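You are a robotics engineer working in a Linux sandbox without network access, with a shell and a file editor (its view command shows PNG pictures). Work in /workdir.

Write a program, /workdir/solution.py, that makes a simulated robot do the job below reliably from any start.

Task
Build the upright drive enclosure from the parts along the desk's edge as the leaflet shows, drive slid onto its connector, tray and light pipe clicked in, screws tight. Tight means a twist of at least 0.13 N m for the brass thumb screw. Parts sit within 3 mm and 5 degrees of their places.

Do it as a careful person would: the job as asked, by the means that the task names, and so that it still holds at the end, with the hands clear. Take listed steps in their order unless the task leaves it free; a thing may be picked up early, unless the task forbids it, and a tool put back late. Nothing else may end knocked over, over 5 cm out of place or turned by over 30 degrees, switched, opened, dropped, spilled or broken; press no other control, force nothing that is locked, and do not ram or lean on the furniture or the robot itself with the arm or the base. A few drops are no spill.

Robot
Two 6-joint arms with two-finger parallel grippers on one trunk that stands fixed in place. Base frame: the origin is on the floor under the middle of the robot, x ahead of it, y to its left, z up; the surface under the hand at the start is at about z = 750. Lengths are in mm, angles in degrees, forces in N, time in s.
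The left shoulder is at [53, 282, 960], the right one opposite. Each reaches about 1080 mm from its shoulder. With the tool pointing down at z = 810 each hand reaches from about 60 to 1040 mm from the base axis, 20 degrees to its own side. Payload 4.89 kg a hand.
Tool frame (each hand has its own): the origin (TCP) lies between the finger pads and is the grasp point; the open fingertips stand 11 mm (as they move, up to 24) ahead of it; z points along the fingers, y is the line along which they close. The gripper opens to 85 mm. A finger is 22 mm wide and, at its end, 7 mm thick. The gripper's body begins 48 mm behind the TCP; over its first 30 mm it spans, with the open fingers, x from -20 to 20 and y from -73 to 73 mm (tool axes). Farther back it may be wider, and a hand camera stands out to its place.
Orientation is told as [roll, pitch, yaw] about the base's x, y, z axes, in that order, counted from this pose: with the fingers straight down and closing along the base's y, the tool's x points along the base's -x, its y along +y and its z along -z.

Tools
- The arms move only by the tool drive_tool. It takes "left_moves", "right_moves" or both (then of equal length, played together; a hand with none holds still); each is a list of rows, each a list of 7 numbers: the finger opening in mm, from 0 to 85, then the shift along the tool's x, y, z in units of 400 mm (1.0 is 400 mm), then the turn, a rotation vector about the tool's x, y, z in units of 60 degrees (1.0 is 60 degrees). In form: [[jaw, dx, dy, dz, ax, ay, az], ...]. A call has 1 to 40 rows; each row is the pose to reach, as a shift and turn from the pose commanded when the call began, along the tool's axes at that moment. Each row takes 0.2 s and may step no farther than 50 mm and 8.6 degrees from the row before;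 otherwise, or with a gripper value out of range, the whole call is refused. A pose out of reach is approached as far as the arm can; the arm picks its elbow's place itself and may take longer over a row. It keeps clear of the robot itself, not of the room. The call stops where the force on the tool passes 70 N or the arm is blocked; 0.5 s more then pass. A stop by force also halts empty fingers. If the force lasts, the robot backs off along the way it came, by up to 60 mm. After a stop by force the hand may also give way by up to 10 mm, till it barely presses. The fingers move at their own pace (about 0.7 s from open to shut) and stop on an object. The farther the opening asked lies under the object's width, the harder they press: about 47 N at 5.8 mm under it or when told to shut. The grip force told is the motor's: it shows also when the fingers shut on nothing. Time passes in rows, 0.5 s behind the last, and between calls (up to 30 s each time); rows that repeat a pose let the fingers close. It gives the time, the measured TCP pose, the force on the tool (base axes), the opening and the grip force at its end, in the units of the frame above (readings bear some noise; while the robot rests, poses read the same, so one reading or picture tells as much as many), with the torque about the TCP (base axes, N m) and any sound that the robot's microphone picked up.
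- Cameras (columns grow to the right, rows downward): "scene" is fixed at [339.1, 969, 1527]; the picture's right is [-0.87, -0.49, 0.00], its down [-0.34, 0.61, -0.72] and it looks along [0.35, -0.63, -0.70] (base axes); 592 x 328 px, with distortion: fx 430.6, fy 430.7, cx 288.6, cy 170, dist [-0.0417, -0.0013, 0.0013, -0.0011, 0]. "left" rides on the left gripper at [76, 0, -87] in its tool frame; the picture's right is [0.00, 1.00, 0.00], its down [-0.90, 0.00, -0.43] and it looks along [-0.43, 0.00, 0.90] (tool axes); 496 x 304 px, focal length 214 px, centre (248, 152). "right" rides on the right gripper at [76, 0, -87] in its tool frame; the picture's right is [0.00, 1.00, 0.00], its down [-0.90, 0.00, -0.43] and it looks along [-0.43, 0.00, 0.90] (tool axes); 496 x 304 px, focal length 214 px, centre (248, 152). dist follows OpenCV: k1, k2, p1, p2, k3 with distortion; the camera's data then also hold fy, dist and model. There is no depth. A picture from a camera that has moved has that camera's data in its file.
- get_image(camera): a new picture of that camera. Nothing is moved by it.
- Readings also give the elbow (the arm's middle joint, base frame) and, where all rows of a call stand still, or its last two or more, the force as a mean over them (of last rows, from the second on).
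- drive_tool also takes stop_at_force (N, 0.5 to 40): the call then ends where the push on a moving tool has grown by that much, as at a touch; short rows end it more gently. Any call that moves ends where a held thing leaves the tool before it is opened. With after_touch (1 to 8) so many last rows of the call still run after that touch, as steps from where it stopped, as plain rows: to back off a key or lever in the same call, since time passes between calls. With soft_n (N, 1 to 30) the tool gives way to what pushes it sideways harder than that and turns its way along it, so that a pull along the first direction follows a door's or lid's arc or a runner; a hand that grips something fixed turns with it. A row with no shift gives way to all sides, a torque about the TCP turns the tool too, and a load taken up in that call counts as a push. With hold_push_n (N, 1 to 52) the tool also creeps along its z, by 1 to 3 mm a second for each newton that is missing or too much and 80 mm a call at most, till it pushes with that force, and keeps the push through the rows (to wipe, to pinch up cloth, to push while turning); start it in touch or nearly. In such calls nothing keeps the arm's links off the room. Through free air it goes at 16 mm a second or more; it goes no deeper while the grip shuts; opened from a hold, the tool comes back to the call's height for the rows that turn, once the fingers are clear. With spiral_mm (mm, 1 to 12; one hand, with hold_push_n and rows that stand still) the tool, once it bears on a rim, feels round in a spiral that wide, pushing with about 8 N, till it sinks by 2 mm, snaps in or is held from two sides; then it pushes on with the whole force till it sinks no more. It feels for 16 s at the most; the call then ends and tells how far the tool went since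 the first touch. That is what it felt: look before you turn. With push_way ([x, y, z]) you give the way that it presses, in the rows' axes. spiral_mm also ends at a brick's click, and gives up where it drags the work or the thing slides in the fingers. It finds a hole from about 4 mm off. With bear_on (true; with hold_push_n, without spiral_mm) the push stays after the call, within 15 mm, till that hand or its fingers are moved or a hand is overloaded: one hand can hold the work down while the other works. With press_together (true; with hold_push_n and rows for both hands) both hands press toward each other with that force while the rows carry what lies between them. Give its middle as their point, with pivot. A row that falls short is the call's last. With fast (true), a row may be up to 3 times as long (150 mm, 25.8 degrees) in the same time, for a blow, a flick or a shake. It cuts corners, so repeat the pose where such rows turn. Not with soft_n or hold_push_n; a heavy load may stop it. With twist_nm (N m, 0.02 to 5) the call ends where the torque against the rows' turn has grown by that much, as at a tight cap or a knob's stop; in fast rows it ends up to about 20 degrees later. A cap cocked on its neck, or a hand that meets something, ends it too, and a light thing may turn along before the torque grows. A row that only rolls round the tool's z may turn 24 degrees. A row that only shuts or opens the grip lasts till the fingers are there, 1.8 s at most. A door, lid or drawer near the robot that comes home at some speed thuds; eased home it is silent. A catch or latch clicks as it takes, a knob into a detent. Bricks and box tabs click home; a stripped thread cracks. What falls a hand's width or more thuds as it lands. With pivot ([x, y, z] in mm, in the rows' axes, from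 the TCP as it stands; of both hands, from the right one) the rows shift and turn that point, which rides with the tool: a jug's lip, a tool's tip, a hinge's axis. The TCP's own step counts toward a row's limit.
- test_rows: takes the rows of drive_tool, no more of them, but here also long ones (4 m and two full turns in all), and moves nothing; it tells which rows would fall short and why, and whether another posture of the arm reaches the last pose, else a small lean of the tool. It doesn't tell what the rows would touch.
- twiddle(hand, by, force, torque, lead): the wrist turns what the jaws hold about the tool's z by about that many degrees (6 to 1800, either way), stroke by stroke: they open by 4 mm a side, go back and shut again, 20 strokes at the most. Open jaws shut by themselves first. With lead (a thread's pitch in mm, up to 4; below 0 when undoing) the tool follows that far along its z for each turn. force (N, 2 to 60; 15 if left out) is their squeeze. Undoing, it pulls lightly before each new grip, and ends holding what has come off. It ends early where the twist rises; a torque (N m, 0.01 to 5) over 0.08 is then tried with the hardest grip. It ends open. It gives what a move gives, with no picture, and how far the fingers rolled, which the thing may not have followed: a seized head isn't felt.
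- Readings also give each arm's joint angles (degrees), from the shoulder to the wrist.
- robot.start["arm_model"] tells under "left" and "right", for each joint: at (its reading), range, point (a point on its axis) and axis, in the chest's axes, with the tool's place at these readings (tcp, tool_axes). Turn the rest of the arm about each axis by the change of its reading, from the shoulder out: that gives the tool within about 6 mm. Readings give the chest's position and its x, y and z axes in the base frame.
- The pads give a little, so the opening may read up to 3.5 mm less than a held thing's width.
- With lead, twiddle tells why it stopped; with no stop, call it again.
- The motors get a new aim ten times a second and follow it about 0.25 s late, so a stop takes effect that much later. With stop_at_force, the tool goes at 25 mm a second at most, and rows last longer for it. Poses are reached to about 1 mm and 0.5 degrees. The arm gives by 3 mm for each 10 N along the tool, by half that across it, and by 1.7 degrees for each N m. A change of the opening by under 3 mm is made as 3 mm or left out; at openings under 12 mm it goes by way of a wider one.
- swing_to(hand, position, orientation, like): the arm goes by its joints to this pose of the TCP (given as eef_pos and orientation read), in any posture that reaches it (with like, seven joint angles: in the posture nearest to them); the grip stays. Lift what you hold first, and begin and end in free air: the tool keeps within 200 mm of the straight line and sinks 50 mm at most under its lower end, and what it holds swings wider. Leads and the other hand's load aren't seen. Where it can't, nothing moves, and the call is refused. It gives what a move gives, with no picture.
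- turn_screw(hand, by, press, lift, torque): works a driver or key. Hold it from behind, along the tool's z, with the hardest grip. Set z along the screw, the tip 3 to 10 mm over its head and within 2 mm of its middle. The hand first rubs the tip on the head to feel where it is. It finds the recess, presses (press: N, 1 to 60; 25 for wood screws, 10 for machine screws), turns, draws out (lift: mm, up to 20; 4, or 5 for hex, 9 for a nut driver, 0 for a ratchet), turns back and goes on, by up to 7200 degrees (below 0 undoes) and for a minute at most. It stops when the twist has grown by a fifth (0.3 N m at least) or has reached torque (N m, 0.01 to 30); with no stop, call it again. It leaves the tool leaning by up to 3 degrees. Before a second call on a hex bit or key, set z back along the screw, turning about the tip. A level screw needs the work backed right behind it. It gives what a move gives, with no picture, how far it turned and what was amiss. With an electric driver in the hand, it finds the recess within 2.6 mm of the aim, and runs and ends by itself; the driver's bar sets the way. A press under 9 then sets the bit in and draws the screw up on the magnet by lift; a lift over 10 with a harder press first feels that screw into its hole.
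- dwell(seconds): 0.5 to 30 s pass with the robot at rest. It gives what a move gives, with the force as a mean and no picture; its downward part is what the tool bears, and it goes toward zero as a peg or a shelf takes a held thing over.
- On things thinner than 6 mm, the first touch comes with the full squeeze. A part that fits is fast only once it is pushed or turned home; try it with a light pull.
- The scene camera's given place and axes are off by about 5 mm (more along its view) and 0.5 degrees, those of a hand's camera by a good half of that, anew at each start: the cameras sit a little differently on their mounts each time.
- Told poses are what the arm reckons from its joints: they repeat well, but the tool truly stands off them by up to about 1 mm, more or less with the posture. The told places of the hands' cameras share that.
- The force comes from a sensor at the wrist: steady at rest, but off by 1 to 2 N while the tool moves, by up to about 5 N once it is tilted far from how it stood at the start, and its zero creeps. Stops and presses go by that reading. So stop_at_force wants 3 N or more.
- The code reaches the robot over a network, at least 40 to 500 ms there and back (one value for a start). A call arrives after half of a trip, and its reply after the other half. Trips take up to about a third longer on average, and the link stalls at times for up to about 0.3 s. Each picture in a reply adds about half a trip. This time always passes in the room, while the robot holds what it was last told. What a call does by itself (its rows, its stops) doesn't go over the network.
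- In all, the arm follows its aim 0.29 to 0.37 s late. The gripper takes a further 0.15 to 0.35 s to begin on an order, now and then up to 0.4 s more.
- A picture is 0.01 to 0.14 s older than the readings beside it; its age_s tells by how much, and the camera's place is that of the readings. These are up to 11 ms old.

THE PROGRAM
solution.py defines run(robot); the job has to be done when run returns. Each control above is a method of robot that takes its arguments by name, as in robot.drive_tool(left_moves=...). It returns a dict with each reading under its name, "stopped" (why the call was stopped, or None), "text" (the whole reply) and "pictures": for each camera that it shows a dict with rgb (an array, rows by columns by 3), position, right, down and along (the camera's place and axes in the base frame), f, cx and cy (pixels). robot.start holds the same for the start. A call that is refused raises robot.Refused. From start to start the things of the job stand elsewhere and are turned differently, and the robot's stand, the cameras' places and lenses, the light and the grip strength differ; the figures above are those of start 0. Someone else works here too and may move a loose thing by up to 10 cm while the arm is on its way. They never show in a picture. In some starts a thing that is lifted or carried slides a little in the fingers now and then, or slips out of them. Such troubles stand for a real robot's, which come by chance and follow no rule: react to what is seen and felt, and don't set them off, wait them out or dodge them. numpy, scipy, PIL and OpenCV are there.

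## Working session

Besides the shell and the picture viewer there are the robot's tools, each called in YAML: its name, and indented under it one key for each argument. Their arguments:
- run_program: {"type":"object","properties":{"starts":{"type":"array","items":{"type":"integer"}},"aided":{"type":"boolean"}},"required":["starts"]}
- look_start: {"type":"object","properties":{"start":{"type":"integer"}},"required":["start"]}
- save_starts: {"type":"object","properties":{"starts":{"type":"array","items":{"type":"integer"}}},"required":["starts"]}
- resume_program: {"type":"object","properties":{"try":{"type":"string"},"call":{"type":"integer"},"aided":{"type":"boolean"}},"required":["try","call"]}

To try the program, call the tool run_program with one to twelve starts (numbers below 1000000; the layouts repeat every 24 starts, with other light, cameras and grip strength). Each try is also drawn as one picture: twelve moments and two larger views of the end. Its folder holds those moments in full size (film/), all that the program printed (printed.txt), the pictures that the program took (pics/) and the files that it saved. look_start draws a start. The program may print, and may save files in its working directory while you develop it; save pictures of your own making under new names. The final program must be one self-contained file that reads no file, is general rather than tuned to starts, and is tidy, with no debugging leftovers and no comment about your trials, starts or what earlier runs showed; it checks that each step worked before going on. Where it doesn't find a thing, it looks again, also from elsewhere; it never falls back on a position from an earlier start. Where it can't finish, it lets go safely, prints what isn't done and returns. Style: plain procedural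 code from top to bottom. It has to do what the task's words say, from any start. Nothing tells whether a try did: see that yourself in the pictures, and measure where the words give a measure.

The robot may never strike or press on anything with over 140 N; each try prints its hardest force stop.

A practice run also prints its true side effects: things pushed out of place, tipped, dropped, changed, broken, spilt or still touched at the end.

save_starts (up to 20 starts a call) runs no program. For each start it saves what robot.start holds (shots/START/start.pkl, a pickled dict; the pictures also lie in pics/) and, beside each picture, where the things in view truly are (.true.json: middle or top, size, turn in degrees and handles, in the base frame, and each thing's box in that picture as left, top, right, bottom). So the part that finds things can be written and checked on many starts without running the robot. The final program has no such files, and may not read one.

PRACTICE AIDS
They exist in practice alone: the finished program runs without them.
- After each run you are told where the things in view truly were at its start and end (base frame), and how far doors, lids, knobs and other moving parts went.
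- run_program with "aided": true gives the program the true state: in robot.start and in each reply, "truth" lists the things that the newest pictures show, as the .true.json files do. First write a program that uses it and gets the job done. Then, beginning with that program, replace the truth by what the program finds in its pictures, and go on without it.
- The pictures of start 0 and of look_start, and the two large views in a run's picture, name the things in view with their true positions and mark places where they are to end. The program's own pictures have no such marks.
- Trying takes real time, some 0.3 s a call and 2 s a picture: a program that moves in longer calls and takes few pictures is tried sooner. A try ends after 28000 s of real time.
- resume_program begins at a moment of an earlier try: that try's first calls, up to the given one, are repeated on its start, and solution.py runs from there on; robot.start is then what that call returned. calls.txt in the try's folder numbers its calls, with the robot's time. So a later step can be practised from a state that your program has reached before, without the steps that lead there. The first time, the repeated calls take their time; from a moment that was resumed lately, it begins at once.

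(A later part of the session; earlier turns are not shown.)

```bash
cd /workdir && cat dev/src/60_plan.py
```

```text
# ---------------------------------------------------------------- the steps, and the ways to grip

def make_step(kind, base, seat, entry, drop=0):
    """A part's seat on an earlier part, how far above it the part is lined up, and from how high it is let drop."""
    return SimpleNamespace(kind=kind, base=base, seat=seat, entry=entry, drop=drop)


STEPS = [make_step('stand', None, UPRIGHT, 20),
         make_step('tray', 'stand', shift(z=10), 14),
         *(make_step('pad', 'tray', shift(x, 0, 4), 28, 18) for x in (POCKETS[0] + 0.3, POCKETS[2] - 0.3, POCKETS[1])),
         make_step('board', 'tray', shift(71.7, 0, 8), 27),
         make_step('drive', 'tray', shift(-19, 0, 14), 118),
         make_step('wedge', 'tray', shift(-88.8, 0, 8), 123, 31),
         make_step('rail', 'drive', shift(-5.75, 6.6, 101.6), 10),
         make_step('sleeve', 'tray', shift(z=8), 124),
         *(make_step('screw', 'sleeve', shift(x, 0, 120), 17) for x in SCREW_HOLES),
         make_step('pipe', 'sleeve', shift(PIPE_HOLE, 0, 120), 20, 7.5)]
ORDER = [step.kind for step in STEPS]
DRIVE_TRAVEL = 9.5
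SLACK, APPROACH, LIFT = 12, 45, 35


def pinches(points, width, depth, leans, faces=(UPRIGHT,), symmetry=360, fits=True):
    """Grips of either hand round the points, the handiest first.

    The fingertips reach `depth` beyond the point. A face turns z toward the hand and y along the jaws, and the hand
    leans about y. The part looks the same after each turn by `symmetry`. `fits` marks grips that can seat it.
    """
    grips = []
    for (rank, point), face, lean, flip, side in itertools.product(enumerate(points), faces, leans, (0, 180), SIDES):
        sine, cosine = abs(np.sin(np.radians(lean))), np.cos(np.radians(lean))
        edge = min(11, depth / (2 * sine + 1e-9))
        offset = shift(np.sign(lean) * (edge - 11), 0, (depth - edge * sine) / cosine - fingertip(width))
        grips.append(SimpleNamespace(side=side, pose=shift(*point) @ face @ turn(y=-lean) @ DOWN @ offset @ turn(z=flip),
                                     width=width, symmetry=symmetry, fits=fits, spot=None,
                                     cost=abs(lean) / 12 + (rank + 1) // 2))
    return sorted(grips, key=cost_of)


def cost_of(choice):
    return choice.cost


def fan(most, stride):
    return range(-most, most + 1, stride)


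FLANKS, ENDS = (turn(x=90), turn(x=-90)), (turn(y=90), turn(y=-90))
GRIPS = {
    'stand': pinches([(np.mean(PEGS), 0, 14)], np.ptp(PEGS) + 9, 3.5, fan(30, 10), [turn(z=90)]),
    'tray': pinches([(8, 0, 18), (-8, 0, 18), (-24, 0, 18)], 34.4, 7, fan(16, 8))
    + pinches([(96, 0, 108)], 34, 14, fan(45, 15), [turn(z=90)], fits=False)
    + pinches([(96, 0, 108)], 34, 14, (-20, -33), [turn(x=way) @ turn(z=way) for way in (90, -90)], fits=False)
    + pinches([(10, 0, 13.3)], 26.7, 8, fan(30, 15), FLANKS, fits=False),
    'pad': pinches([(0, 0, 8)], 24, 2, fan(16, 8), symmetry=90)
    + pinches([(0, 0, 6)], 24, 4.5, fan(45, 15), symmetry=90, fits=False),
    'board': pinches([(-6, 0, 88)], 30, 8, fan(30, 10)),
    'drive': pinches([(0, 0, 86), (-25, 0, 86), (25, 0, 86)], 26, 15, fan(30, 10)),
    'wedge': pinches([(0, 0, 98)], 24, 7, fan(45, 15), symmetry=180),
    'rail': pinches([(0, 0, 6.5), (30, 0, 6.5)], 12, 3.5, fan(45, 15), symmetry=180)
    + pinches([(52, 0, 6.5), (0, 0, 11)], 12, 3.5, [0], symmetry=180, fits=False)
    + pinches([(30, 0, 5)], 10, 4, (0, -45), FLANKS, symmetry=180, fits=False)
    + pinches([(30, 0, 5)], 12, 3.5, (0, -45), [turn(x=180)], symmetry=180, fits=False),
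    'sleeve': pinches([(0, 0, 110), (-40, 0, 110), (40, 0, 110)], 40.5, 12, fan(40, 10))
    + pinches([(-75, 0, 106), (75, 0, 106)], 40.5, 16, fan(40, 20), fits=False),
    'screw': pinches([(0, 0, 7)], 19.3, 5, [0], symmetry=30)
    + pinches([(0, 0, 7)], 19.3, 7, (15, 30), symmetry=30, fits=False)
    + pinches([(0, 0, 7)], 19.3, 8, (0, 35, 55), ENDS[:1], symmetry=30, fits=False),
    'pipe': pinches([(0, 0, 9.5)], 13, 5.3, (35, 45, 55), ENDS[:1], symmetry=30)
    + pinches([(0, 0, 5)], 13, 5.3, fan(25, 25), ENDS[:1], symmetry=30, fits=False),
    'rail holder': pinches([(0, 0, 6), (35, 0, 6), (66, 0, 6)], 24, 4, fan(30, 15), symmetry=180),
    'parts holder': pinches([(0, 0, 12), (30, 0, 12)], 50, 9, fan(30, 15), symmetry=180),
    'drive holder': pinches([(0, 0, 12), (30, 0, 12)], 60, 9, fan(30, 15), symmetry=180),
}
GRIPS = {kind: [grip for grip in grips if gap(hand_bodies(grip.pose, grip.width + SLACK), [(SHAPES[kind], UPRIGHT)]) > 0.9]
         for kind, grips in GRIPS.items()}
POST_GRIPS = pinches([(100, 0, 118)], 33.5, 11, (-20, -30, -45)) + pinches([(-108, 0, 118)], 33.5, 11, (20, 30, 45))
POKES = pinches([(0, 0, 0)], 0, 0, fan(20, 10), symmetry=30)
NUDGES = pinches([(0, 0, 6)], 0, 6, fan(16, 8))


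def part(kind):
    return next(thing for thing in state.things if thing.kind == kind)


def done(step):
    return any(thing.step is step for thing in state.things)


def loose(*kinds):
    """The things of these kinds, or else all parts, that are not built in yet."""
    return [thing for thing in state.things if thing.kind in (kinds or ORDER) and not thing.step]


def seat_of(step):
    """Where the step's part belongs in the base frame."""
    if not step.base:
        return state.site
    below = next(each for each in STEPS if each.kind == step.base)
    return (part(step.base).pose if done(below) else seat_of(below)) @ step.seat


# ---------------------------------------------------------------- planning

CELL, CORNER, CELLS = 4, np.array([500, -700]), (125, 275)
FRINGE = make_shape(box((-300, 0), 2000, (-9, -5)), box((315, 600), 2000, (-9, -5)), box(1200, (-900, -680), (-9, -5)),
                    spacing=500)


def effort(grip, at, rise, obstacles):
    """How awkward it is for the hand to come to that pose and to rise from it; infinite where it cannot."""
    poses = at, at @ shift(z=-APPROACH), shift(z=rise) @ at
    strain, room = 0, np.inf
    for pose in poses[::-1]:
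        angles = joints(grip.side, pose, state.spare)
        if angles is None:
            return np.inf
        strain = max(strain, (25 / leeway(angles)).sum())
    for pose in poses:
        room = min(room, arm_gap(grip.side, pose, grip.width and grip.width + SLACK, obstacles))
        if room < 0.4:
            return np.inf
    return strain + 12 / (room + 1)


def holds(grips, pose, obstacles, rise=LIFT):
    """Those of the grips that a hand can have on a part at the pose, each with the tool's pose there and its cost."""
    for grip in grips:
        ways = [pose @ turn(z=yaw) @ grip.pose for yaw in range(0, 360, grip.symmetry)]
        efforts = [effort(grip, at, rise, obstacles) for at in ways]
        if min(efforts) < np.inf:
            yield SimpleNamespace(**{**vars(grip), 'cost': grip.cost + min(efforts), 'at': ways[np.argmin(efforts)]})


def best(choices):
    return min(choices, key=cost_of, default=None)


def post_holds(side, at, tray, obstacles):
    """Ways for the other hand to steady the tray while this one pushes the drive."""
    arm = arm_bodies(side, shift(*DRIVE_TRAVEL * tray[:3, 0]) @ at, 40) + arm_bodies(side, at, 40)
    return (hold for hold in holds([grip for grip in POST_GRIPS if grip.side != side], tray, obstacles + arm, 0)
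            if arm_gap(hold.side, hold.at, 45, arm) > 11)


def seat_holds(grips, step, obstacles):
    """Those of the grips with which the step can be done."""
    pose, leaflet = shift(z=step.drop) @ seat_of(step), [body(part('leaflet'))]
    for hold in holds((grip for grip in grips if grip.fits), pose, obstacles, step.entry - step.drop + 8):
        if step.kind == 'drive' and not any(post_holds(hold.side, hold.at, pose @ inv(step.seat), leaflet)):
            continue
        if step.kind == 'screw' and gap([(PALM, hold.at @ turn(z=roll)) for roll in range(0, 360, 30)], leaflet) < 10:
            continue
        yield hold


def footprint(bodies, corner, cells):
    image = np.zeros(cells, np.uint8)
    for shape, pose in bodies:
        for solid in shape.solids:
            outline = ((carry(pose, solid)[:, :2] - corner)[:, ::-1] / CELL).round().astype(np.int32)
            cv2.fillConvexPoly(image, cv2.convexHull(outline), 1)
    return image


def clearances(bodies, others):
    """For each cell of the desk: how far the bodies, shifted there from the origin, stay from the others."""
    room = CELL * cv2.distanceTransform(1 - footprint(others, CORNER, CELLS), cv2.DIST_L2, 5).clip(0, 100)
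    return cv2.erode(room, footprint(bodies, -35 * CELL, (71, 71)))


def cheapest_cells(costs, block):
    """The cost and place of the cheapest cell in each block of the desk that has one."""
    for first in itertools.product(*(range(0, count, block) for count in CELLS)):
        patch = costs[first[0]:first[0] + block, first[1]:first[1] + block]
        if patch.min() < np.inf:
            yield patch.min(), *CORNER + CELL * np.add(first, np.unravel_index(patch.argmin(), patch.shape))


def distances_from(point):
    return norm(CORNER + CELL * np.indices(CELLS).transpose(1, 2, 0) - point[:2], axis=2)


def envelope(site):
    """The room that the finished enclosure takes up."""
    return [(SHAPES['stand'], site), (SHAPES['sleeve'], site @ shift(z=18))]


def free_spots(thing, obstacles):
    """Poses in which the thing can be put down for a while, the handiest first. Holders only shift a little."""
    shape, spots = SHAPES[thing.kind], []
    others, remoteness = [*obstacles, (FRINGE, shift(state.front))], distances_from((state.front + 80, 0)) / 100
    rests = [(turn(z=yaw) @ rest, odds) for rest, odds in RESTS.get(thing.kind, [(UPRIGHT, 1)])
             for yaw in range(0, GRIPS[thing.kind][0].symmetry if abs(rest[2, 2]) > 0.9 else 360, 30)]
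    if 'holder' in thing.kind:
        rests = [(turn(*turn_of(thing.pose)), 1)]
        remoteness = np.where(distances_from(state.homes[thing.kind]) < 32, 0, np.inf)
    for rest, odds in rests:
        pose = resting(thing.kind, rest)
        room, top = clearances([(shape, pose)], others), carry(pose, shape.corners)[:, 2].max() - DESK
        costs = np.where(room > 9, remoteness + (150 + 3 * top) / room.clip(1, 60 + top / 2) + 10 / odds, np.inf)
        spots += [SimpleNamespace(cost=cost, pose=shift(x, y) @ pose) for cost, x, y in sorted(cheapest_cells(costs, 25))[:12]]
    return sorted(spots, key=cost_of)


def relay(thing, starts, ends, reserved):
    """A hold that brings the thing to a spot from which it is nearer to being gripped in one of the `ends`."""
    obstacles = on_desk(thing) + envelope(state.site) * (thing.kind != 'stand')
    spots = free_spots(thing, [*obstacles, *reserved])
    for _ in range(3):
        useful, options = [], []
        for spot in spots:
            if len(options) < 8 and any(holds(ends, spot.pose, obstacles)):
                useful.append(spot.pose)
                if hold := best(holds(starts, spot.pose, obstacles)):
                    hold.spot = spot.pose
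                    hold.cost += spot.cost + best(holds(ends, spot.pose, obstacles)).cost
                    options.append(hold)
        if options:
            return best(options)
        ends = [grip for grip in GRIPS[thing.kind] if any(any(holds([grip], pose, obstacles)) for pose in useful)]
    return None


def plan(thing, step=None, reserved=()):
    """The next move toward the step: a thing and a hold on it, which has a spot unless it seats the thing.

    Without a step, the thing is to leave the reserved room. Where neighbours are in the hand's way, the move takes
    one of them away instead.
    """
    grips, shape = GRIPS[thing.kind], SHAPES[thing.kind]
    places = [body(thing)] + ([(shape, seat_of(step))] if step else [])
    neighbours = sorted((each for each in loose(*GRIPS) if each is not thing), key=lambda each: gap(
        [body(each)], places, 150) - carry(each.pose, SHAPES[each.kind].middle)[2] + 25 * ('holder' in each.kind))
    for count in range(6):
        obstacles = on_desk(thing, *neighbours[:count])
        on_top = [body(each) for each in neighbours[count:] if 'holder' not in each.kind]
        starts = list(holds(grips, thing.pose, obstacles)) if gap([(shape, shift(z=8) @ thing.pose)], on_top) > -1 else []
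        hold = step and best(seat_holds(starts, step, obstacles))
        if starts and not hold:
            ends = seat_holds(grips, step, obstacles) if step else (grip for grip in grips if grip.fits)
            hold = relay(thing, starts, list(ends), reserved)
        if hold and not count:
            return thing, hold
        if hold and len(reserved) < 6:
            at = best(holds([hold], thing.pose, obstacles)).at
            return plan(neighbours[count - 1], None, [*reserved, (make_shape(box(24, hold.width + 46, 20)), at)])
    raise Setback(f'there is no way to handle the {thing.kind}')


def in_the_way():
    """The loose parts that lie on the building site, or that the enclosure would put out of the hands' reach."""
    taken, fixed = envelope(state.site), on_desk(*loose())
    return [thing for thing in loose() if thing.kind != 'stand' and (
        gap([body(thing)], taken[:1 if thing.kind == 'tray' else 2]) < 5
        or thing.kind != 'tray' and gap([body(thing)], taken, 110) < 110
        and not any(holds(GRIPS[thing.kind], thing.pose, taken + fixed)) and any(holds(GRIPS[thing.kind], thing.pose, fixed)))]


def site_cost(starts):
    """How much work it is to build at the site; infinite where a step cannot be done there."""
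    if (gap(envelope(state.site), on_desk(*loose())) < 4
            or not all(any(seat_holds(GRIPS[step.kind], step, [])) for step in reversed(STEPS))):
        return np.inf
    moved = in_the_way()
    total = sum(3 + SHAPES[thing.kind].radius / 25 for thing in moved) + max(0, state.front + 100 - state.site[0, 3]) / 12
    gone = []
    for step in STEPS:
        thing = next(each for each in loose(step.kind) if not any(each is one for one in gone))
        gone.append(thing)
        obstacles = on_desk(*gone, *moved) + [(SHAPES['tray'], seat_of(STEPS[1]))] * (len(gone) > 2)
        direct = best(itertools.islice(seat_holds(starts[id(thing)], step, obstacles), 3))
        hold = direct or best(itertools.islice(seat_holds(GRIPS[step.kind], step, obstacles), 3))
        if not hold:
            return np.inf
        total += hold.cost / 4 + (0 if direct else 4 + SHAPES[thing.kind].radius / 25)
    return total


def choose_site():
    """Picks the place for the stand at which both arms can do all steps with the least shifting of other parts."""
    stand = part('stand')
    fixed = [*on_desk(*loose()), (FRINGE, shift(state.front + 6))]
    stretch = sum((distances_from(SHOULDER * (1, sign, 1)) - 860).clip(0) / 12 for sign in SIDES.values())
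    sites = []
    for yaw in range(0, 180, 15):
        taken = envelope(turn(z=yaw))
        costs = np.where((clearances(taken, fixed) > 3) & (stretch < 11), stretch + abs(yaw - 90) / 30, np.inf)
        for thing in loose():
            if thing is not stand:
                costs += (3 + SHAPES[thing.kind].radius / 25) * (clearances(taken, [body(thing)]) < 9)
        sites += [(*cell, yaw + flip) for cell in cheapest_cells(costs, 8) for flip in (0, 180)]
    starts = {id(thing): sorted(holds(GRIPS[thing.kind], thing.pose, on_desk(thing, *loose(*ORDER[:ORDER.index(thing.kind) + 1]))),
                                key=cost_of) for thing in loose()}
    options = []
    for state.site in [stand.pose] + [shift(x, y, DESK) @ turn(z=yaw) for _, x, y, yaw in sorted(sites)]:
        if (cost := site_cost(starts)) < np.inf:
            options.append(SimpleNamespace(site=state.site, cost=cost - 4 * (state.site is stand.pose)))
        if len(options) == 16:
            break
    if not options:
        raise Setback('there is no room to build')
    state.site = best(options).site
```

```bash
cd /workdir && cat dev/src/70_look.py; cat dev/trace.py
```

```text
# ---------------------------------------------------------------- looking

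# Places from which the hands overlook the desk: x, y, yaw and lean.
STATIONS = {'left': [(680, 400, 0, 0), (700, 180, 0, 0), (820, 120, 0, 8), (860, 360, 0, 0), (860, 330, 150, 0),
                     (810, 110, 120, 0), (740, 60, 90, 0)],
            'right': [(700, -500, 0, 0), (700, -260, 0, 0), (700, -20, 0, 0), (820, -60, 0, 12), (860, -300, 0, 5),
                      (860, -540, 0, 5), (850, -400, -150, 0), (820, -150, -120, 0)]}
# Large and colourful things come first: what has been found is left out when looking for the rest.
INVENTORY = ['sleeve', 'leaflet', 'tray', 'board', 'rail', 'wedge', 'parts holder', 'stand', 'drive', 'drive holder',
             'rail holder', 'screw', 'screw', 'pad', 'pad', 'pad', 'pipe']


def middle_of(thing):
    return carry(thing.pose, SHAPES[thing.kind].middle)


def relocate(thing, pose):
    """Corrects the thing's pose; what is built moves as one."""
    motion = pose @ inv(thing.pose)
    for each in state.things:
        if each is thing or (thing.step and each.step):
            each.pose = motion @ each.pose


def overview(attempt):
    """Views of the whole desk, from other places at each attempt. The first ones also calibrate the cameras."""
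    views = []
    for side, stations in STATIONS.items():
        seen = []
        for x, y, yaw, lean in stations:
            station = shift(x - 15 * (attempt % 2), y + 25 * SIDES[side] * (attempt % 3), DESK + 310)
            travel(side, station @ turn(z=yaw) @ turn(y=-lean) @ DOWN, 85)
            seen.append(look(side))
        if state.mounts[side] is CAMERA:
            state.mounts[side] = calibrate(seen)
        views += [make_view(view.rgb, view.tool, state.mounts[side], 85, view.f, view.centre) for view in seen]
    return views


def take_stock(views):
    """Keeps the things that are still seen in their places, and searches the desk for all others."""
    state.front = state.front or desk_front(views)
    state.things = [thing for thing in state.things if thing.step or (
        not thing.missed and refined(thing.kind, thing.pose, views, on_desk(thing))[1] > 0.35)]
    for index, kind in enumerate(INVENTORY):
        if sum(thing.kind == kind for thing in state.things) > INVENTORY[:index].count(kind):
            continue
        if kind == 'drive holder' and state.things[-1].kind == 'drive':
            pose = state.things[-1].pose
        else:
            pose, _ = find(kind, views, ((state.front, -680), (1030, 900) if kind == 'leaflet' else (1010, 480)), on_desk())
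        if pose is None:
            raise Setback(f'the {kind} is not to be seen')
        if kind not in ORDER:
            pose = shift(*pose[:2, 3], DESK) @ turn(z=np.degrees(np.arctan2(pose[1, 0], pose[0, 0])))
        state.homes.setdefault(kind, pose[:2, 3])
        state.things.append(SimpleNamespace(kind=kind, pose=pose, hand=None, step=None, missed=False))


def viewpoints(side, thing, point):
    """Two tool poses from which the camera sees the thing well round the point, from different sides."""
    shape, pose = body(thing)
    spots = carry(pose, shape.points[::len(shape.points) // 40 + 1])
    axis, screens, options = np.cross((0, 0, 1), toward_shoulder(side, point)), on_desk(thing), []
    for height, lean, yaw in itertools.product((60, 100, 150, 210), (0, 15, 30), range(0, 360, 30)):
        at = shift(*point) @ turn(*lean * axis) @ turn(z=yaw) @ DOWN @ shift(z=-height)
        if joints(side, at, 6) is not None:
            view = SimpleNamespace(pose=at @ CAMERA, hand=hand_bodies(at, 85)[:1], **state.lens)
            ray = point - view.pose[:3, 3]
            options.append(SimpleNamespace(at=at, way=unit(ray), worth=in_sight(view, spots, screens).mean() ** 2 / norm(ray)))
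    for _ in range(2):
        options.sort(key=lambda option: -option.worth)
        chosen = next((option for option in options if arm_gap(side, option.at, 85, on_desk()) > 11), None)
        if not chosen:
            raise Setback(f'there is no room to look at the {thing.kind}')
        yield chosen.at
        for option in options:
            option.worth *= min(0.7, norm(np.cross(option.way, chosen.way)))


def track(thing, views):
    """Finds the thing again in close views. A loose one may have been turned, tipped over or moved."""
    kind, screens, middle = thing.kind, on_desk(thing), middle_of(thing)
    guesses = [thing.pose]
    if not thing.step:
        if SHAPES[kind].radius < 70:
            guesses += [shift(*middle) @ turn(z=yaw) @ shift(*-middle) @ thing.pose for yaw in range(45, 360, 45)]
        found, _ = find(kind, views, (middle[:2] - 100, middle[:2] + 100), screens)
        guesses += [] if found is None else [found]
    fits = [refined(kind, guess, views, screens, 3, 1, 0.1 + (kind in TILTING and not thing.step)) for guess in guesses]
    pose, match = max(fits, key=lambda result: result[1] + 0.06 * (result is fits[0]))
    thing.missed = match < 0.35
    if thing.missed:
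        raise Setback(f'the {kind} is not where it was')
    relocate(thing, pose if thing.step else right_way_round(kind, pose, views))


def inspect(side, thing, point=None):
    """Looks at the thing closely, or at a point given in its frame, and corrects its pose. Gives the views."""
    for _ in range(3):
        before, views = middle_of(thing), []
        top = np.r_[before[:2], carry(thing.pose, SHAPES[thing.kind].corners)[:, 2].max()]
        for at in viewpoints(side, thing, top if point is None else carry(thing.pose, point)):
            travel(side, at, 85)
            views.append(look(side))
        track(thing, views)
        if norm(middle_of(thing) - before) < 10:
            return views
    raise Setback(f'the {thing.kind} does not keep still')


def confirm(thing, views, latest):
    """Checks in the latest view that the thing has stayed in its place, and corrects its pose from all views."""
    screens = on_desk(thing)
    if len(visible_edges([body(thing)], latest, screens)[0]) > 20:
        pose, match = refined(thing.kind, thing.pose, [latest], screens, 2, 0.5)
        if match < 0.25 or norm((pose - thing.pose)[:3, 3]) > 3.5:
            return False
    relocate(thing, refined(thing.kind, thing.pose, [*views, latest], screens, 1, 0.7)[0])
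    return True




# ---- dev harness
import pickle, os, sys, glob, time, traceback, builtins
np.set_printoptions(precision=1, suppress=True, linewidth=200); cv2.setNumThreads(1)
LOG = open('log.txt', 'w')
def log(*a): builtins.print(state.robot.n, *a, file=LOG, flush=True)
def print(*a):
    where = '<'.join(f.name for f in traceback.extract_tb(sys.exc_info()[2])[::-1] if f.name not in ('w', 'run', 'build', '_advance')) if sys.exc_info()[2] else ''
    builtins.print(state.robot.n, *a, where); log('!!', *a, where)
def ps(P): return '(%.1f %.1f %.1f yaw %.1f up %s)' % (*P[:3, 3], np.degrees(np.arctan2(P[1, 0], P[0, 0])), np.degrees(np.arcsin(P[2, :2].clip(-1, 1))))
TN = {'stand': 'enclosure stand', 'tray': 'upright tray', 'pad': 'damper pad', 'board': 'bridge board', 'drive': 'archive drive', 'wedge': 'locking wedge', 'rail': 'drive rail', 'sleeve': 'upright sleeve', 'screw': 'brass thumb screw', 'pipe': 'light pipe'}
def tru(thing):
    T = [t for t in state.robot.truth or [] if t['name'] == TN.get(thing.kind) and 'size' in t]
    if not T: return ''
    t = min(T, key=lambda t: norm(t['centre'] - middle_of(thing))); return 'TRUE %s yaw %s tilt %s z %s mid %s' % (t['centre'], t['yaw'], t['tilt'], t['foot_top_z'], middle_of(thing))
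class Spy:
    def __init__(s, robot, n=0): s.r = robot; s.n = n; s.start = robot.start; s.Refused = robot.Refused; s.truth = None
    def __getattr__(s, k):
        def f(**kw):
            r = getattr(s.r, k)(**kw); s.n += 1; s.t = r.get('t', 0)
            if k == 'get_image': s.truth = r.get('truth'); return r
            h = kw.get('hand') or ('left' if 'left_moves' in kw else 'right')
            chain = [f.name for f in traceback.extract_stack()[-8:-1] if f.name not in ('w', 'drive', 'move', 'advance', 'build', 'run', '<module>')][-3:]
            extra = [l.split(';')[0].replace('the force on the tool changed by as much as was asked', 'force') for l in r['text'].split('\n') if not l.startswith(('left_', 'right_', 'chest', 't:')) and 'joints allow' not in l]
            log('  .', '>'.join(chain), h[0], len(kw.get(h + '_moves', [])), *(f'{a[:4]}={b}' for a, b in kw.items() if a in ('hold_push_n', 'spiral_mm')), r[h + '_eef_pos'], r[h + '_orientation'], 'F', r[h + '_force'], 'w', r[h + '_gripper_width'], *extra)
            return r
        return f
def wrap(name, after):
    f = globals()[name]
    def w(*a, **k):
        before = a[0].pose if a and hasattr(a[0], 'pose') else None
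        r = f(*a, **k); after(r, before, *a); return r
    globals()[name] = w
def _saved(v, _, side):
    v.name = f'{state.robot.n:04d}'
    pickle.dump(dict({k: x for k, x in vars(v).items() if k != 'hand'}, w=opening(side), side=side, truth=state.robot.truth, things=[dict(vars(t), step=bool(t.step)) for t in state.things]), open(f'v{v.name}.pkl', 'wb'))
wrap('look', _saved)
FITS = []
def _fit(r, _, bodies, views, frame, *a): FITS.append('%s %.2f' % (step_of(inv(frame) @ r[0] @ frame), r[1]))
wrap('fit', _fit)
_track = track
def track(thing, views):
    FITS.clear(); b = thing.pose
    try: _track(thing, views)
    finally: log(' track', thing.kind, FITS[0], 'others', *[f[-4:] for f in FITS[1:]], 'moved', step_of(inv(b) @ thing.pose), ps(thing.pose), tru(thing))
wrap('confirm', lambda r, b, t, *a: log(' confirm', t.kind, r, *FITS[-2:]))
wrap('look_past', lambda r, b, t: log(' inhand', t.kind, *FITS[-2:], 'APPLIED' * (b is not t.pose), tru(t)))
wrap('misfit', lambda r, b, side, t, step: log(' misfit', t.kind, r, FITS[-1][-4:], tru(t)))
wrap('next_move', lambda r, b, step: log('MOVE', step.kind, ':', r[0].kind, ps(r[0].pose), r[1].side, 'z', r[1].pose[:3, 2], 'at', r[1].pose[:3, 3], '' if r[1].spot is None else '-> ' + ps(r[1].spot)))
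wrap('choose_site', lambda r, b: log('SITE', ps(state.site)))
wrap('take_stock', lambda r, b, v: log('STOCK', state.front, *(f'{t.kind} {t.pose[:3, 3].round()}' for t in state.things if not t.step)))
_advance = advance
def advance(step):
    if step.kind == STOP_AT: raise SystemExit
    d = {k: v for k, v in vars(state).items() if k not in ('robot', 'things')}
    d['things'] = [dict(vars(t), step=t.step and [s is t.step for s in STEPS].index(True)) for t in state.things]; d['n'] = state.robot.n
    pickle.dump(d, open(f'mark_{state.robot.n}_{state.robot.t:.1f}.pkl', 'wb')); _advance(step)
_run = run
STOP_AT = os.path.exists('/workdir/dev/stop') and open('/workdir/dev/stop').read().strip()
def run(robot):
    t0 = time.process_time()
    try:
        if robot.start['t'] < 1: _run(Spy(robot))
        else:
            name, n = open('/workdir/dev/resume').read().split()
            d = pickle.load(open(glob.glob(f'/workdir/runs/{name}/mark_{n}_*.pkl')[0], 'rb')); vars(state).update(d); state.robot = Spy(robot, d['n']); state.robot.t = robot.start['t']
            state.things = [SimpleNamespace(**dict(t, step=None if t['step'] is None else STEPS[t['step']])) for t in d['things']]
            for attempt in range(3):
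                try:
                    if attempt: free_hands(); take_stock(overview(attempt))
                    build(); free_hands(); print('built'); break
                except (Setback, robot.Refused) as trouble: print(f'Setback: {trouble}.')
    except SystemExit: pass
    log('END cpu', round(time.process_time() - t0))
```

```bash
cd /workdir && cat dev/src/80_hands.py
```

```text
# ---------------------------------------------------------------- handling parts

def height(side):
    return tool(side)[2, 3]


def grasp(hold, thing, views):
    """Comes up to the thing, looks once more and shuts the jaws on it. Gives the tool's pose aimed at, or None."""
    side, relative = hold.side, inv(thing.pose) @ hold.at
    travel(side, hold.at @ shift(z=-APPROACH), hold.width + SLACK)
    if not confirm(thing, views, look(side)):
        return None
    at = thing.pose @ relative
    settle(side, at @ shift(z=-30), at[:3, 3], 0.6)
    feel(side, at, 4)
    if norm((tool(side) - at)[:3, 3]) > 3.5:
        raise Setback(f'the fingers met something on their way to the {thing.kind}')
    settle(side, at, at[:3, 3], 0.4)
    set_jaws(side, 0)
    if abs(opening(side) - hold.width) > 2.5:
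        raise Setback(f'the jaws did not shut squarely on the {thing.kind}')
    return at


def pick_up(thing, hold):
    """Looks at the thing and lifts it. Tells whether it still lay so that the hold could be had."""
    views = inspect(hold.side, thing)
    hold = best(holds([hold], thing.pose, on_desk(thing)))
    at = hold and grasp(hold, thing, views)
    if at is None:
        return False
    x, _, z, _, pitch, _ = step_of(inv(tool(hold.side)) @ at)
    thing.hand, thing.grip, thing.in_hand = hold.side, hold, shift(x, 0, z) @ turn(y=pitch) @ inv(hold.pose)
    if move(hold.side, shift(z=LIFT) @ tool(hold.side), 6):
        raise Setback(f'the {thing.kind} did not come along')
    return True


def look_past(thing):
    """Takes a picture with the thing in hand, and follows it if it has slid in the fingers."""
    side = thing.hand
    if opening(side) < thing.grip.width - 4:
        raise Setback(f'the {thing.kind} has left the hand')
    view, pads = look(side), tool(side) @ shift(z=fingertip(opening(side)) - 8)
    motion, match = fit([body(thing)], [view], pads, (2, 0.3, 2, 0.2, 2, 0.2), on_desk())
    _, as_it_was = fit([body(thing)], [view], pads, (0.1, 0.3, 0.1, 0.2, 0.1, 0.2), on_desk())
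    if match > as_it_was + 0.08:
        thing.pose = motion @ thing.pose
        thing.in_hand = inv(tool(side)) @ thing.pose
    view.hand.append(body(thing))
    return view


def line_up(thing, pose, tolerance=0.2):
    """Brings the held thing to the pose, with most care for its lower end."""
    foot = SHAPES[thing.kind].corners.min(axis=0) * (0, 0, 1)
    settle(thing.hand, pose @ inv(thing.in_hand), carry(pose, foot), tolerance)


def let_go(side):
    if thing := held(side):
        thing.hand = None
    set_jaws(side, min(85, opening(side) + SLACK))
    back = (tool(side) @ shift(z=-way) for way in range(5, APPROACH + 1, 8))
    drive(side, list(itertools.takewhile(lambda pose: joints(side, pose) is not None, back)))


def put_down(thing, pose):
    """Stands the held thing on the desk."""
    side = thing.hand
    travel(side, shift(z=25) @ pose @ inv(thing.in_hand))
    look_past(thing)
    line_up(thing, shift(z=15) @ pose, 0.35)
    feel(side, shift(z=-24) @ tool(side), 2)
    if thing.pose[2, 3] > pose[2, 3] + 6:
        raise Setback(f'the {thing.kind} came down on something')
    thing.pose = pose
    let_go(side)


def sink(side, level, beyond, within):
    """Lowers the tool to the level, or as far beyond it, and feels round for the way in wherever the part catches."""
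    for _ in range(4):
        feel(side, shift(z=level - beyond - height(side)) @ tool(side))
        if height(side) < level + within:
            return
        press(side, 10, spiral_mm=3)
        press(side, 1)
        if height(side) < level + within:
            return
    raise Setback(f'the {held(side).kind} does not go in')


def sink_pins(thing, pose, aside, depth):
    """Feels for the surface beside the holes first, then sinks the thing's pins that deep under it."""
    side = thing.hand
    move(side, shift(*aside) @ pose @ inv(thing.in_hand))
    if not feel(side, shift(z=-14) @ tool(side), 1.5):
        raise Setback(f'the {thing.kind} meets nothing')
    surface = height(side)
    move(side, shift(z=6) @ tool(side))
    line_up(thing, shift(z=thing.pose[2, 3] - pose[2, 3]) @ pose)
    sink(side, surface - depth, 4, 1.3)


def click_home(side, name):
    for push in 15, 30, 45, 52:
        press(side, push)
        if state.clicked:
            break
    press(side, 1)
    if not state.clicked:
        raise Setback(f'the {name} does not click in')


def connect(side):
    """Slides the held drive onto its connector while the other hand steadies the tray by a post."""
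    tray, level = part('tray'), tool(side)
    helper = best(post_holds(side, level, tray.pose, on_desk(tray)))
    if not helper or grasp(helper, tray, []) is None:
        raise Setback('the other hand cannot steady the tray')
    way = tray.pose[:3, 0]
    level = turn(*0.4 * tray.pose[:3, 1]) @ level
    for push in 5, 10, 14, 18, 22, 26, 30, 35, 40, 46, 52:
        pitch = turn_of(inv(tool(side)) @ level)[1]
        press(side, push, way, [tool(side) @ turn(y=pitch * min(1, row / 4)) for row in range(1, 11)])
        if state.clicked:
            break
    press(side, 1, way)
    press(side, 1, way)
    let_go(helper.side)


def tighten(side):
    """Starts the thread without letting go, then turns the screw down stroke by stroke."""
    start = tool(side)
    rolls = (start @ turn(z=angle) for angle in range(20, 181, 20))
    press(side, 5, poses=list(itertools.takewhile(lambda pose: joints(side, pose, 5) is not None, rolls)))
    held(side).hand = None
    for _ in range(6):
        reason = note(state.robot.twiddle(hand=side, by=1800, torque=0.2, lead=0.8))['stopped']
        if reason:
            break
    if 'torque' not in (reason or '') or height(side) > start[2, 3] - 3:
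        raise Setback('the screw does not run down and tighten')


def poke(grips, pose, obstacles):
    """Brings shut fingertips down to the pose, or as near as they get. Gives the hand."""
    hold = best(holds(grips, pose, obstacles))
    if not hold:
        raise Setback('the fingertips have no room')
    travel(hold.side, shift(z=25) @ hold.at, 0)
    settle(hold.side, shift(z=12) @ hold.at, pose[:3, 3], 0.3)
    feel(hold.side, shift(z=-12) @ tool(hold.side), 2)
    return hold.side


def misfit(side, thing, step):
    """Looks at a part just fitted. Gives its shift and turn from its seat."""
    base = part(step.base)
    relative = inv(base.pose) @ thing.pose
    views = inspect(side, base, carry(relative, SHAPES[thing.kind].corners.max(axis=0) * (0, 0, 1)))
    thing.pose, seat = base.pose @ relative, shift(*(base.pose @ relative - base.pose)[:3, 3]) @ base.pose
    pose, match = refined(thing.kind, thing.pose, views, on_desk(thing), 1.5, 1.5, 100 / (SHAPES[thing.kind].radius + 10))
    if match < 0.35:
        thing.missed = True
        raise Setback(f'the {thing.kind} is not in its seat')
    return step_of(inv(seat) @ pose @ inv(thing.pose) @ seat)


def level_pad(side, pad, step):
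    """A pad that has landed on its pocket's rim leans; it is pushed in from its raised side."""
    for _ in range(3):
        error = misfit(side, pad, step)
        if abs(error[4]) < 2.4:
            break
        way = np.sign(error[4])
        side = poke(NUDGES, seat_of(step) @ shift(-26.5 * way, 0, 9.5), on_desk(*(each for each in state.things if each.kind == 'pad')))
        feel(side, shift(*5.5 * way * seat_of(step)[:3, 0]) @ tool(side), 1)
        move(side, shift(*-3 * way * seat_of(step)[:3, 0]) @ tool(side))
        move(side, shift(z=LIFT) @ tool(side))
    return error


def fit_in(thing, step, spin, views):
    """Seats the held thing, spun about its axis as given, and checks that it sits right."""
    side, kind = thing.hand, thing.kind

    def over(rise, along=0):
        return seat_of(step) @ shift(along, 0, rise) @ spin

    travel(side, over(step.entry + 6, -5 * (kind == 'board')) @ inv(thing.in_hand))
    if not confirm(part(step.base), views, look_past(thing)):
        raise Setback(f'the {step.base} has moved')
    state.clicked = False
    if kind in ('rail', 'screw'):
        sink_pins(thing, over(step.entry), -8 * np.sign(step.seat[0, 3]) * seat_of(step)[:3, 0], 4 if kind == 'rail' else 5.5)
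    else:
        line_up(thing, over(step.entry))
        sink(side, height(side) - step.entry + step.drop, 0 if step.drop else 5, 6 if kind == 'tray' else 3)
    if kind == 'tray':
        click_home(side, kind)
    elif kind == 'pad':
        line_up(thing, over(max(step.drop, thing.pose[2, 3] - seat_of(step)[2, 3] + 0.5)))
    elif kind == 'drive':
        connect(side)
    elif kind == 'screw':
        tighten(side)
    thing.pose = over(0, DRIVE_TRAVEL * (kind == 'drive'))
    let_go(side)
    if kind == 'pipe':
        side = poke(POKES, seat_of(step) @ shift(z=11), on_desk(thing))
        click_home(side, kind)
        move(side, shift(z=LIFT) @ tool(side))
    error = level_pad(side, thing, step) if kind == 'pad' else misfit(side, thing, step)
    if norm(error[:3]) > 3 or norm(error[3:5]) > 5:
        raise Setback(f'the {kind} does not sit right')
    thing.step = step


# ---------------------------------------------------------------- the job

def next_move(step):
    """Clears the site first; of like parts, it takes the one that is seated most easily."""
    def toil(thing):
        hold = best(seat_holds(holds(GRIPS[thing.kind], thing.pose, on_desk(thing)), step, on_desk(thing)))
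        return hold.cost if hold else 100 + norm((thing.pose - seat_of(step))[:3, 3])

    if step.kind in ('stand', 'tray') and (things := in_the_way()):
        return plan(things[0])
    return plan(min(loose(step.kind), key=toil), step)


def advance(step):
    """Makes one move toward getting the step done."""
    state.spare = 6
    thing, hold = next_move(step)
    state.spare = 3
    if hold.spot is not None:
        if pick_up(thing, hold):
            put_down(thing, hold.at @ inv(hold.pose))
    elif step.base:
        views = inspect(hold.side, part(step.base), step.seat[:3, 3])
        hold = best(seat_holds([hold], step, on_desk(thing)))
        if hold and pick_up(thing, hold):
            fit_in(thing, step, inv(seat_of(step)) @ shift(z=-step.drop) @ hold.at @ inv(hold.pose), views)
    else:
        if norm(step_of(inv(state.site) @ thing.pose)) > 4 and pick_up(thing, hold):
            put_down(thing, state.site)
        inspect(hold.side, thing)
        thing.step = step if norm(step_of(inv(state.site) @ thing.pose)) < 4 else None


def build():
    if not done(STEPS[1]):
        part('stand').step, state.spare = None, 11
        choose_site()
    for step in STEPS:
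        for _ in range(12):
            if done(step):
                break
            advance(step)
        else:
            raise Setback(f'the {step.kind} gets no nearer to its seat')


def free_hands():
    """Puts down what is still held, and brings both arms to rest."""
    state.spare = 3
    for side in SIDES:
        thing = held(side)
        if thing and opening(side) < thing.grip.width - 4:
            thing.hand, thing.missed, thing.pose = None, True, shift(z=-DESK)
        if not held(side) and state.jaws[side] < 85:
            let_go(side)
    for side in SIDES:
        if thing := held(side):
            hold = relay(thing, [thing.grip], GRIPS[thing.kind], [body(thing)])
            if not hold:
                raise Setback(f'there is no room to put the {thing.kind} down')
            put_down(thing, hold.at @ inv(hold.pose))
    for side in sorted(SIDES, key=height, reverse=True):
        rest(side)


def give_up():
    """Lowers what is still held until it stands on something, and takes the hands away."""
    for side in SIDES:
        if held(side):
            drive(side, straight(tool(side), shift(z=DESK - height(side)) @ tool(side), 4), stop_at_force=6)
            let_go(side)
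        drive(side, raised(side, tool(side), DESK + 310))


def run(robot):
    vars(state).update(robot=robot, reading=robot.start, jaws=dict.fromkeys(SIDES, 85), mounts=dict.fromkeys(SIDES, CAMERA),
                       things=[], homes={}, front=None, clicked=False)
    for attempt in range(10):
        try:
            if attempt:
                free_hands()
            take_stock(overview(attempt))
            build()
            break
        except (Setback, robot.Refused) as trouble:
            print(f'Setback: {trouble}.')
    try:
        free_hands()
    except (Setback, robot.Refused):
        give_up()
    undone = [step.kind for step in STEPS if not done(step)]
    print(f'Not fitted: {", ".join(undone)}.' if undone else 'The enclosure is built.')
```

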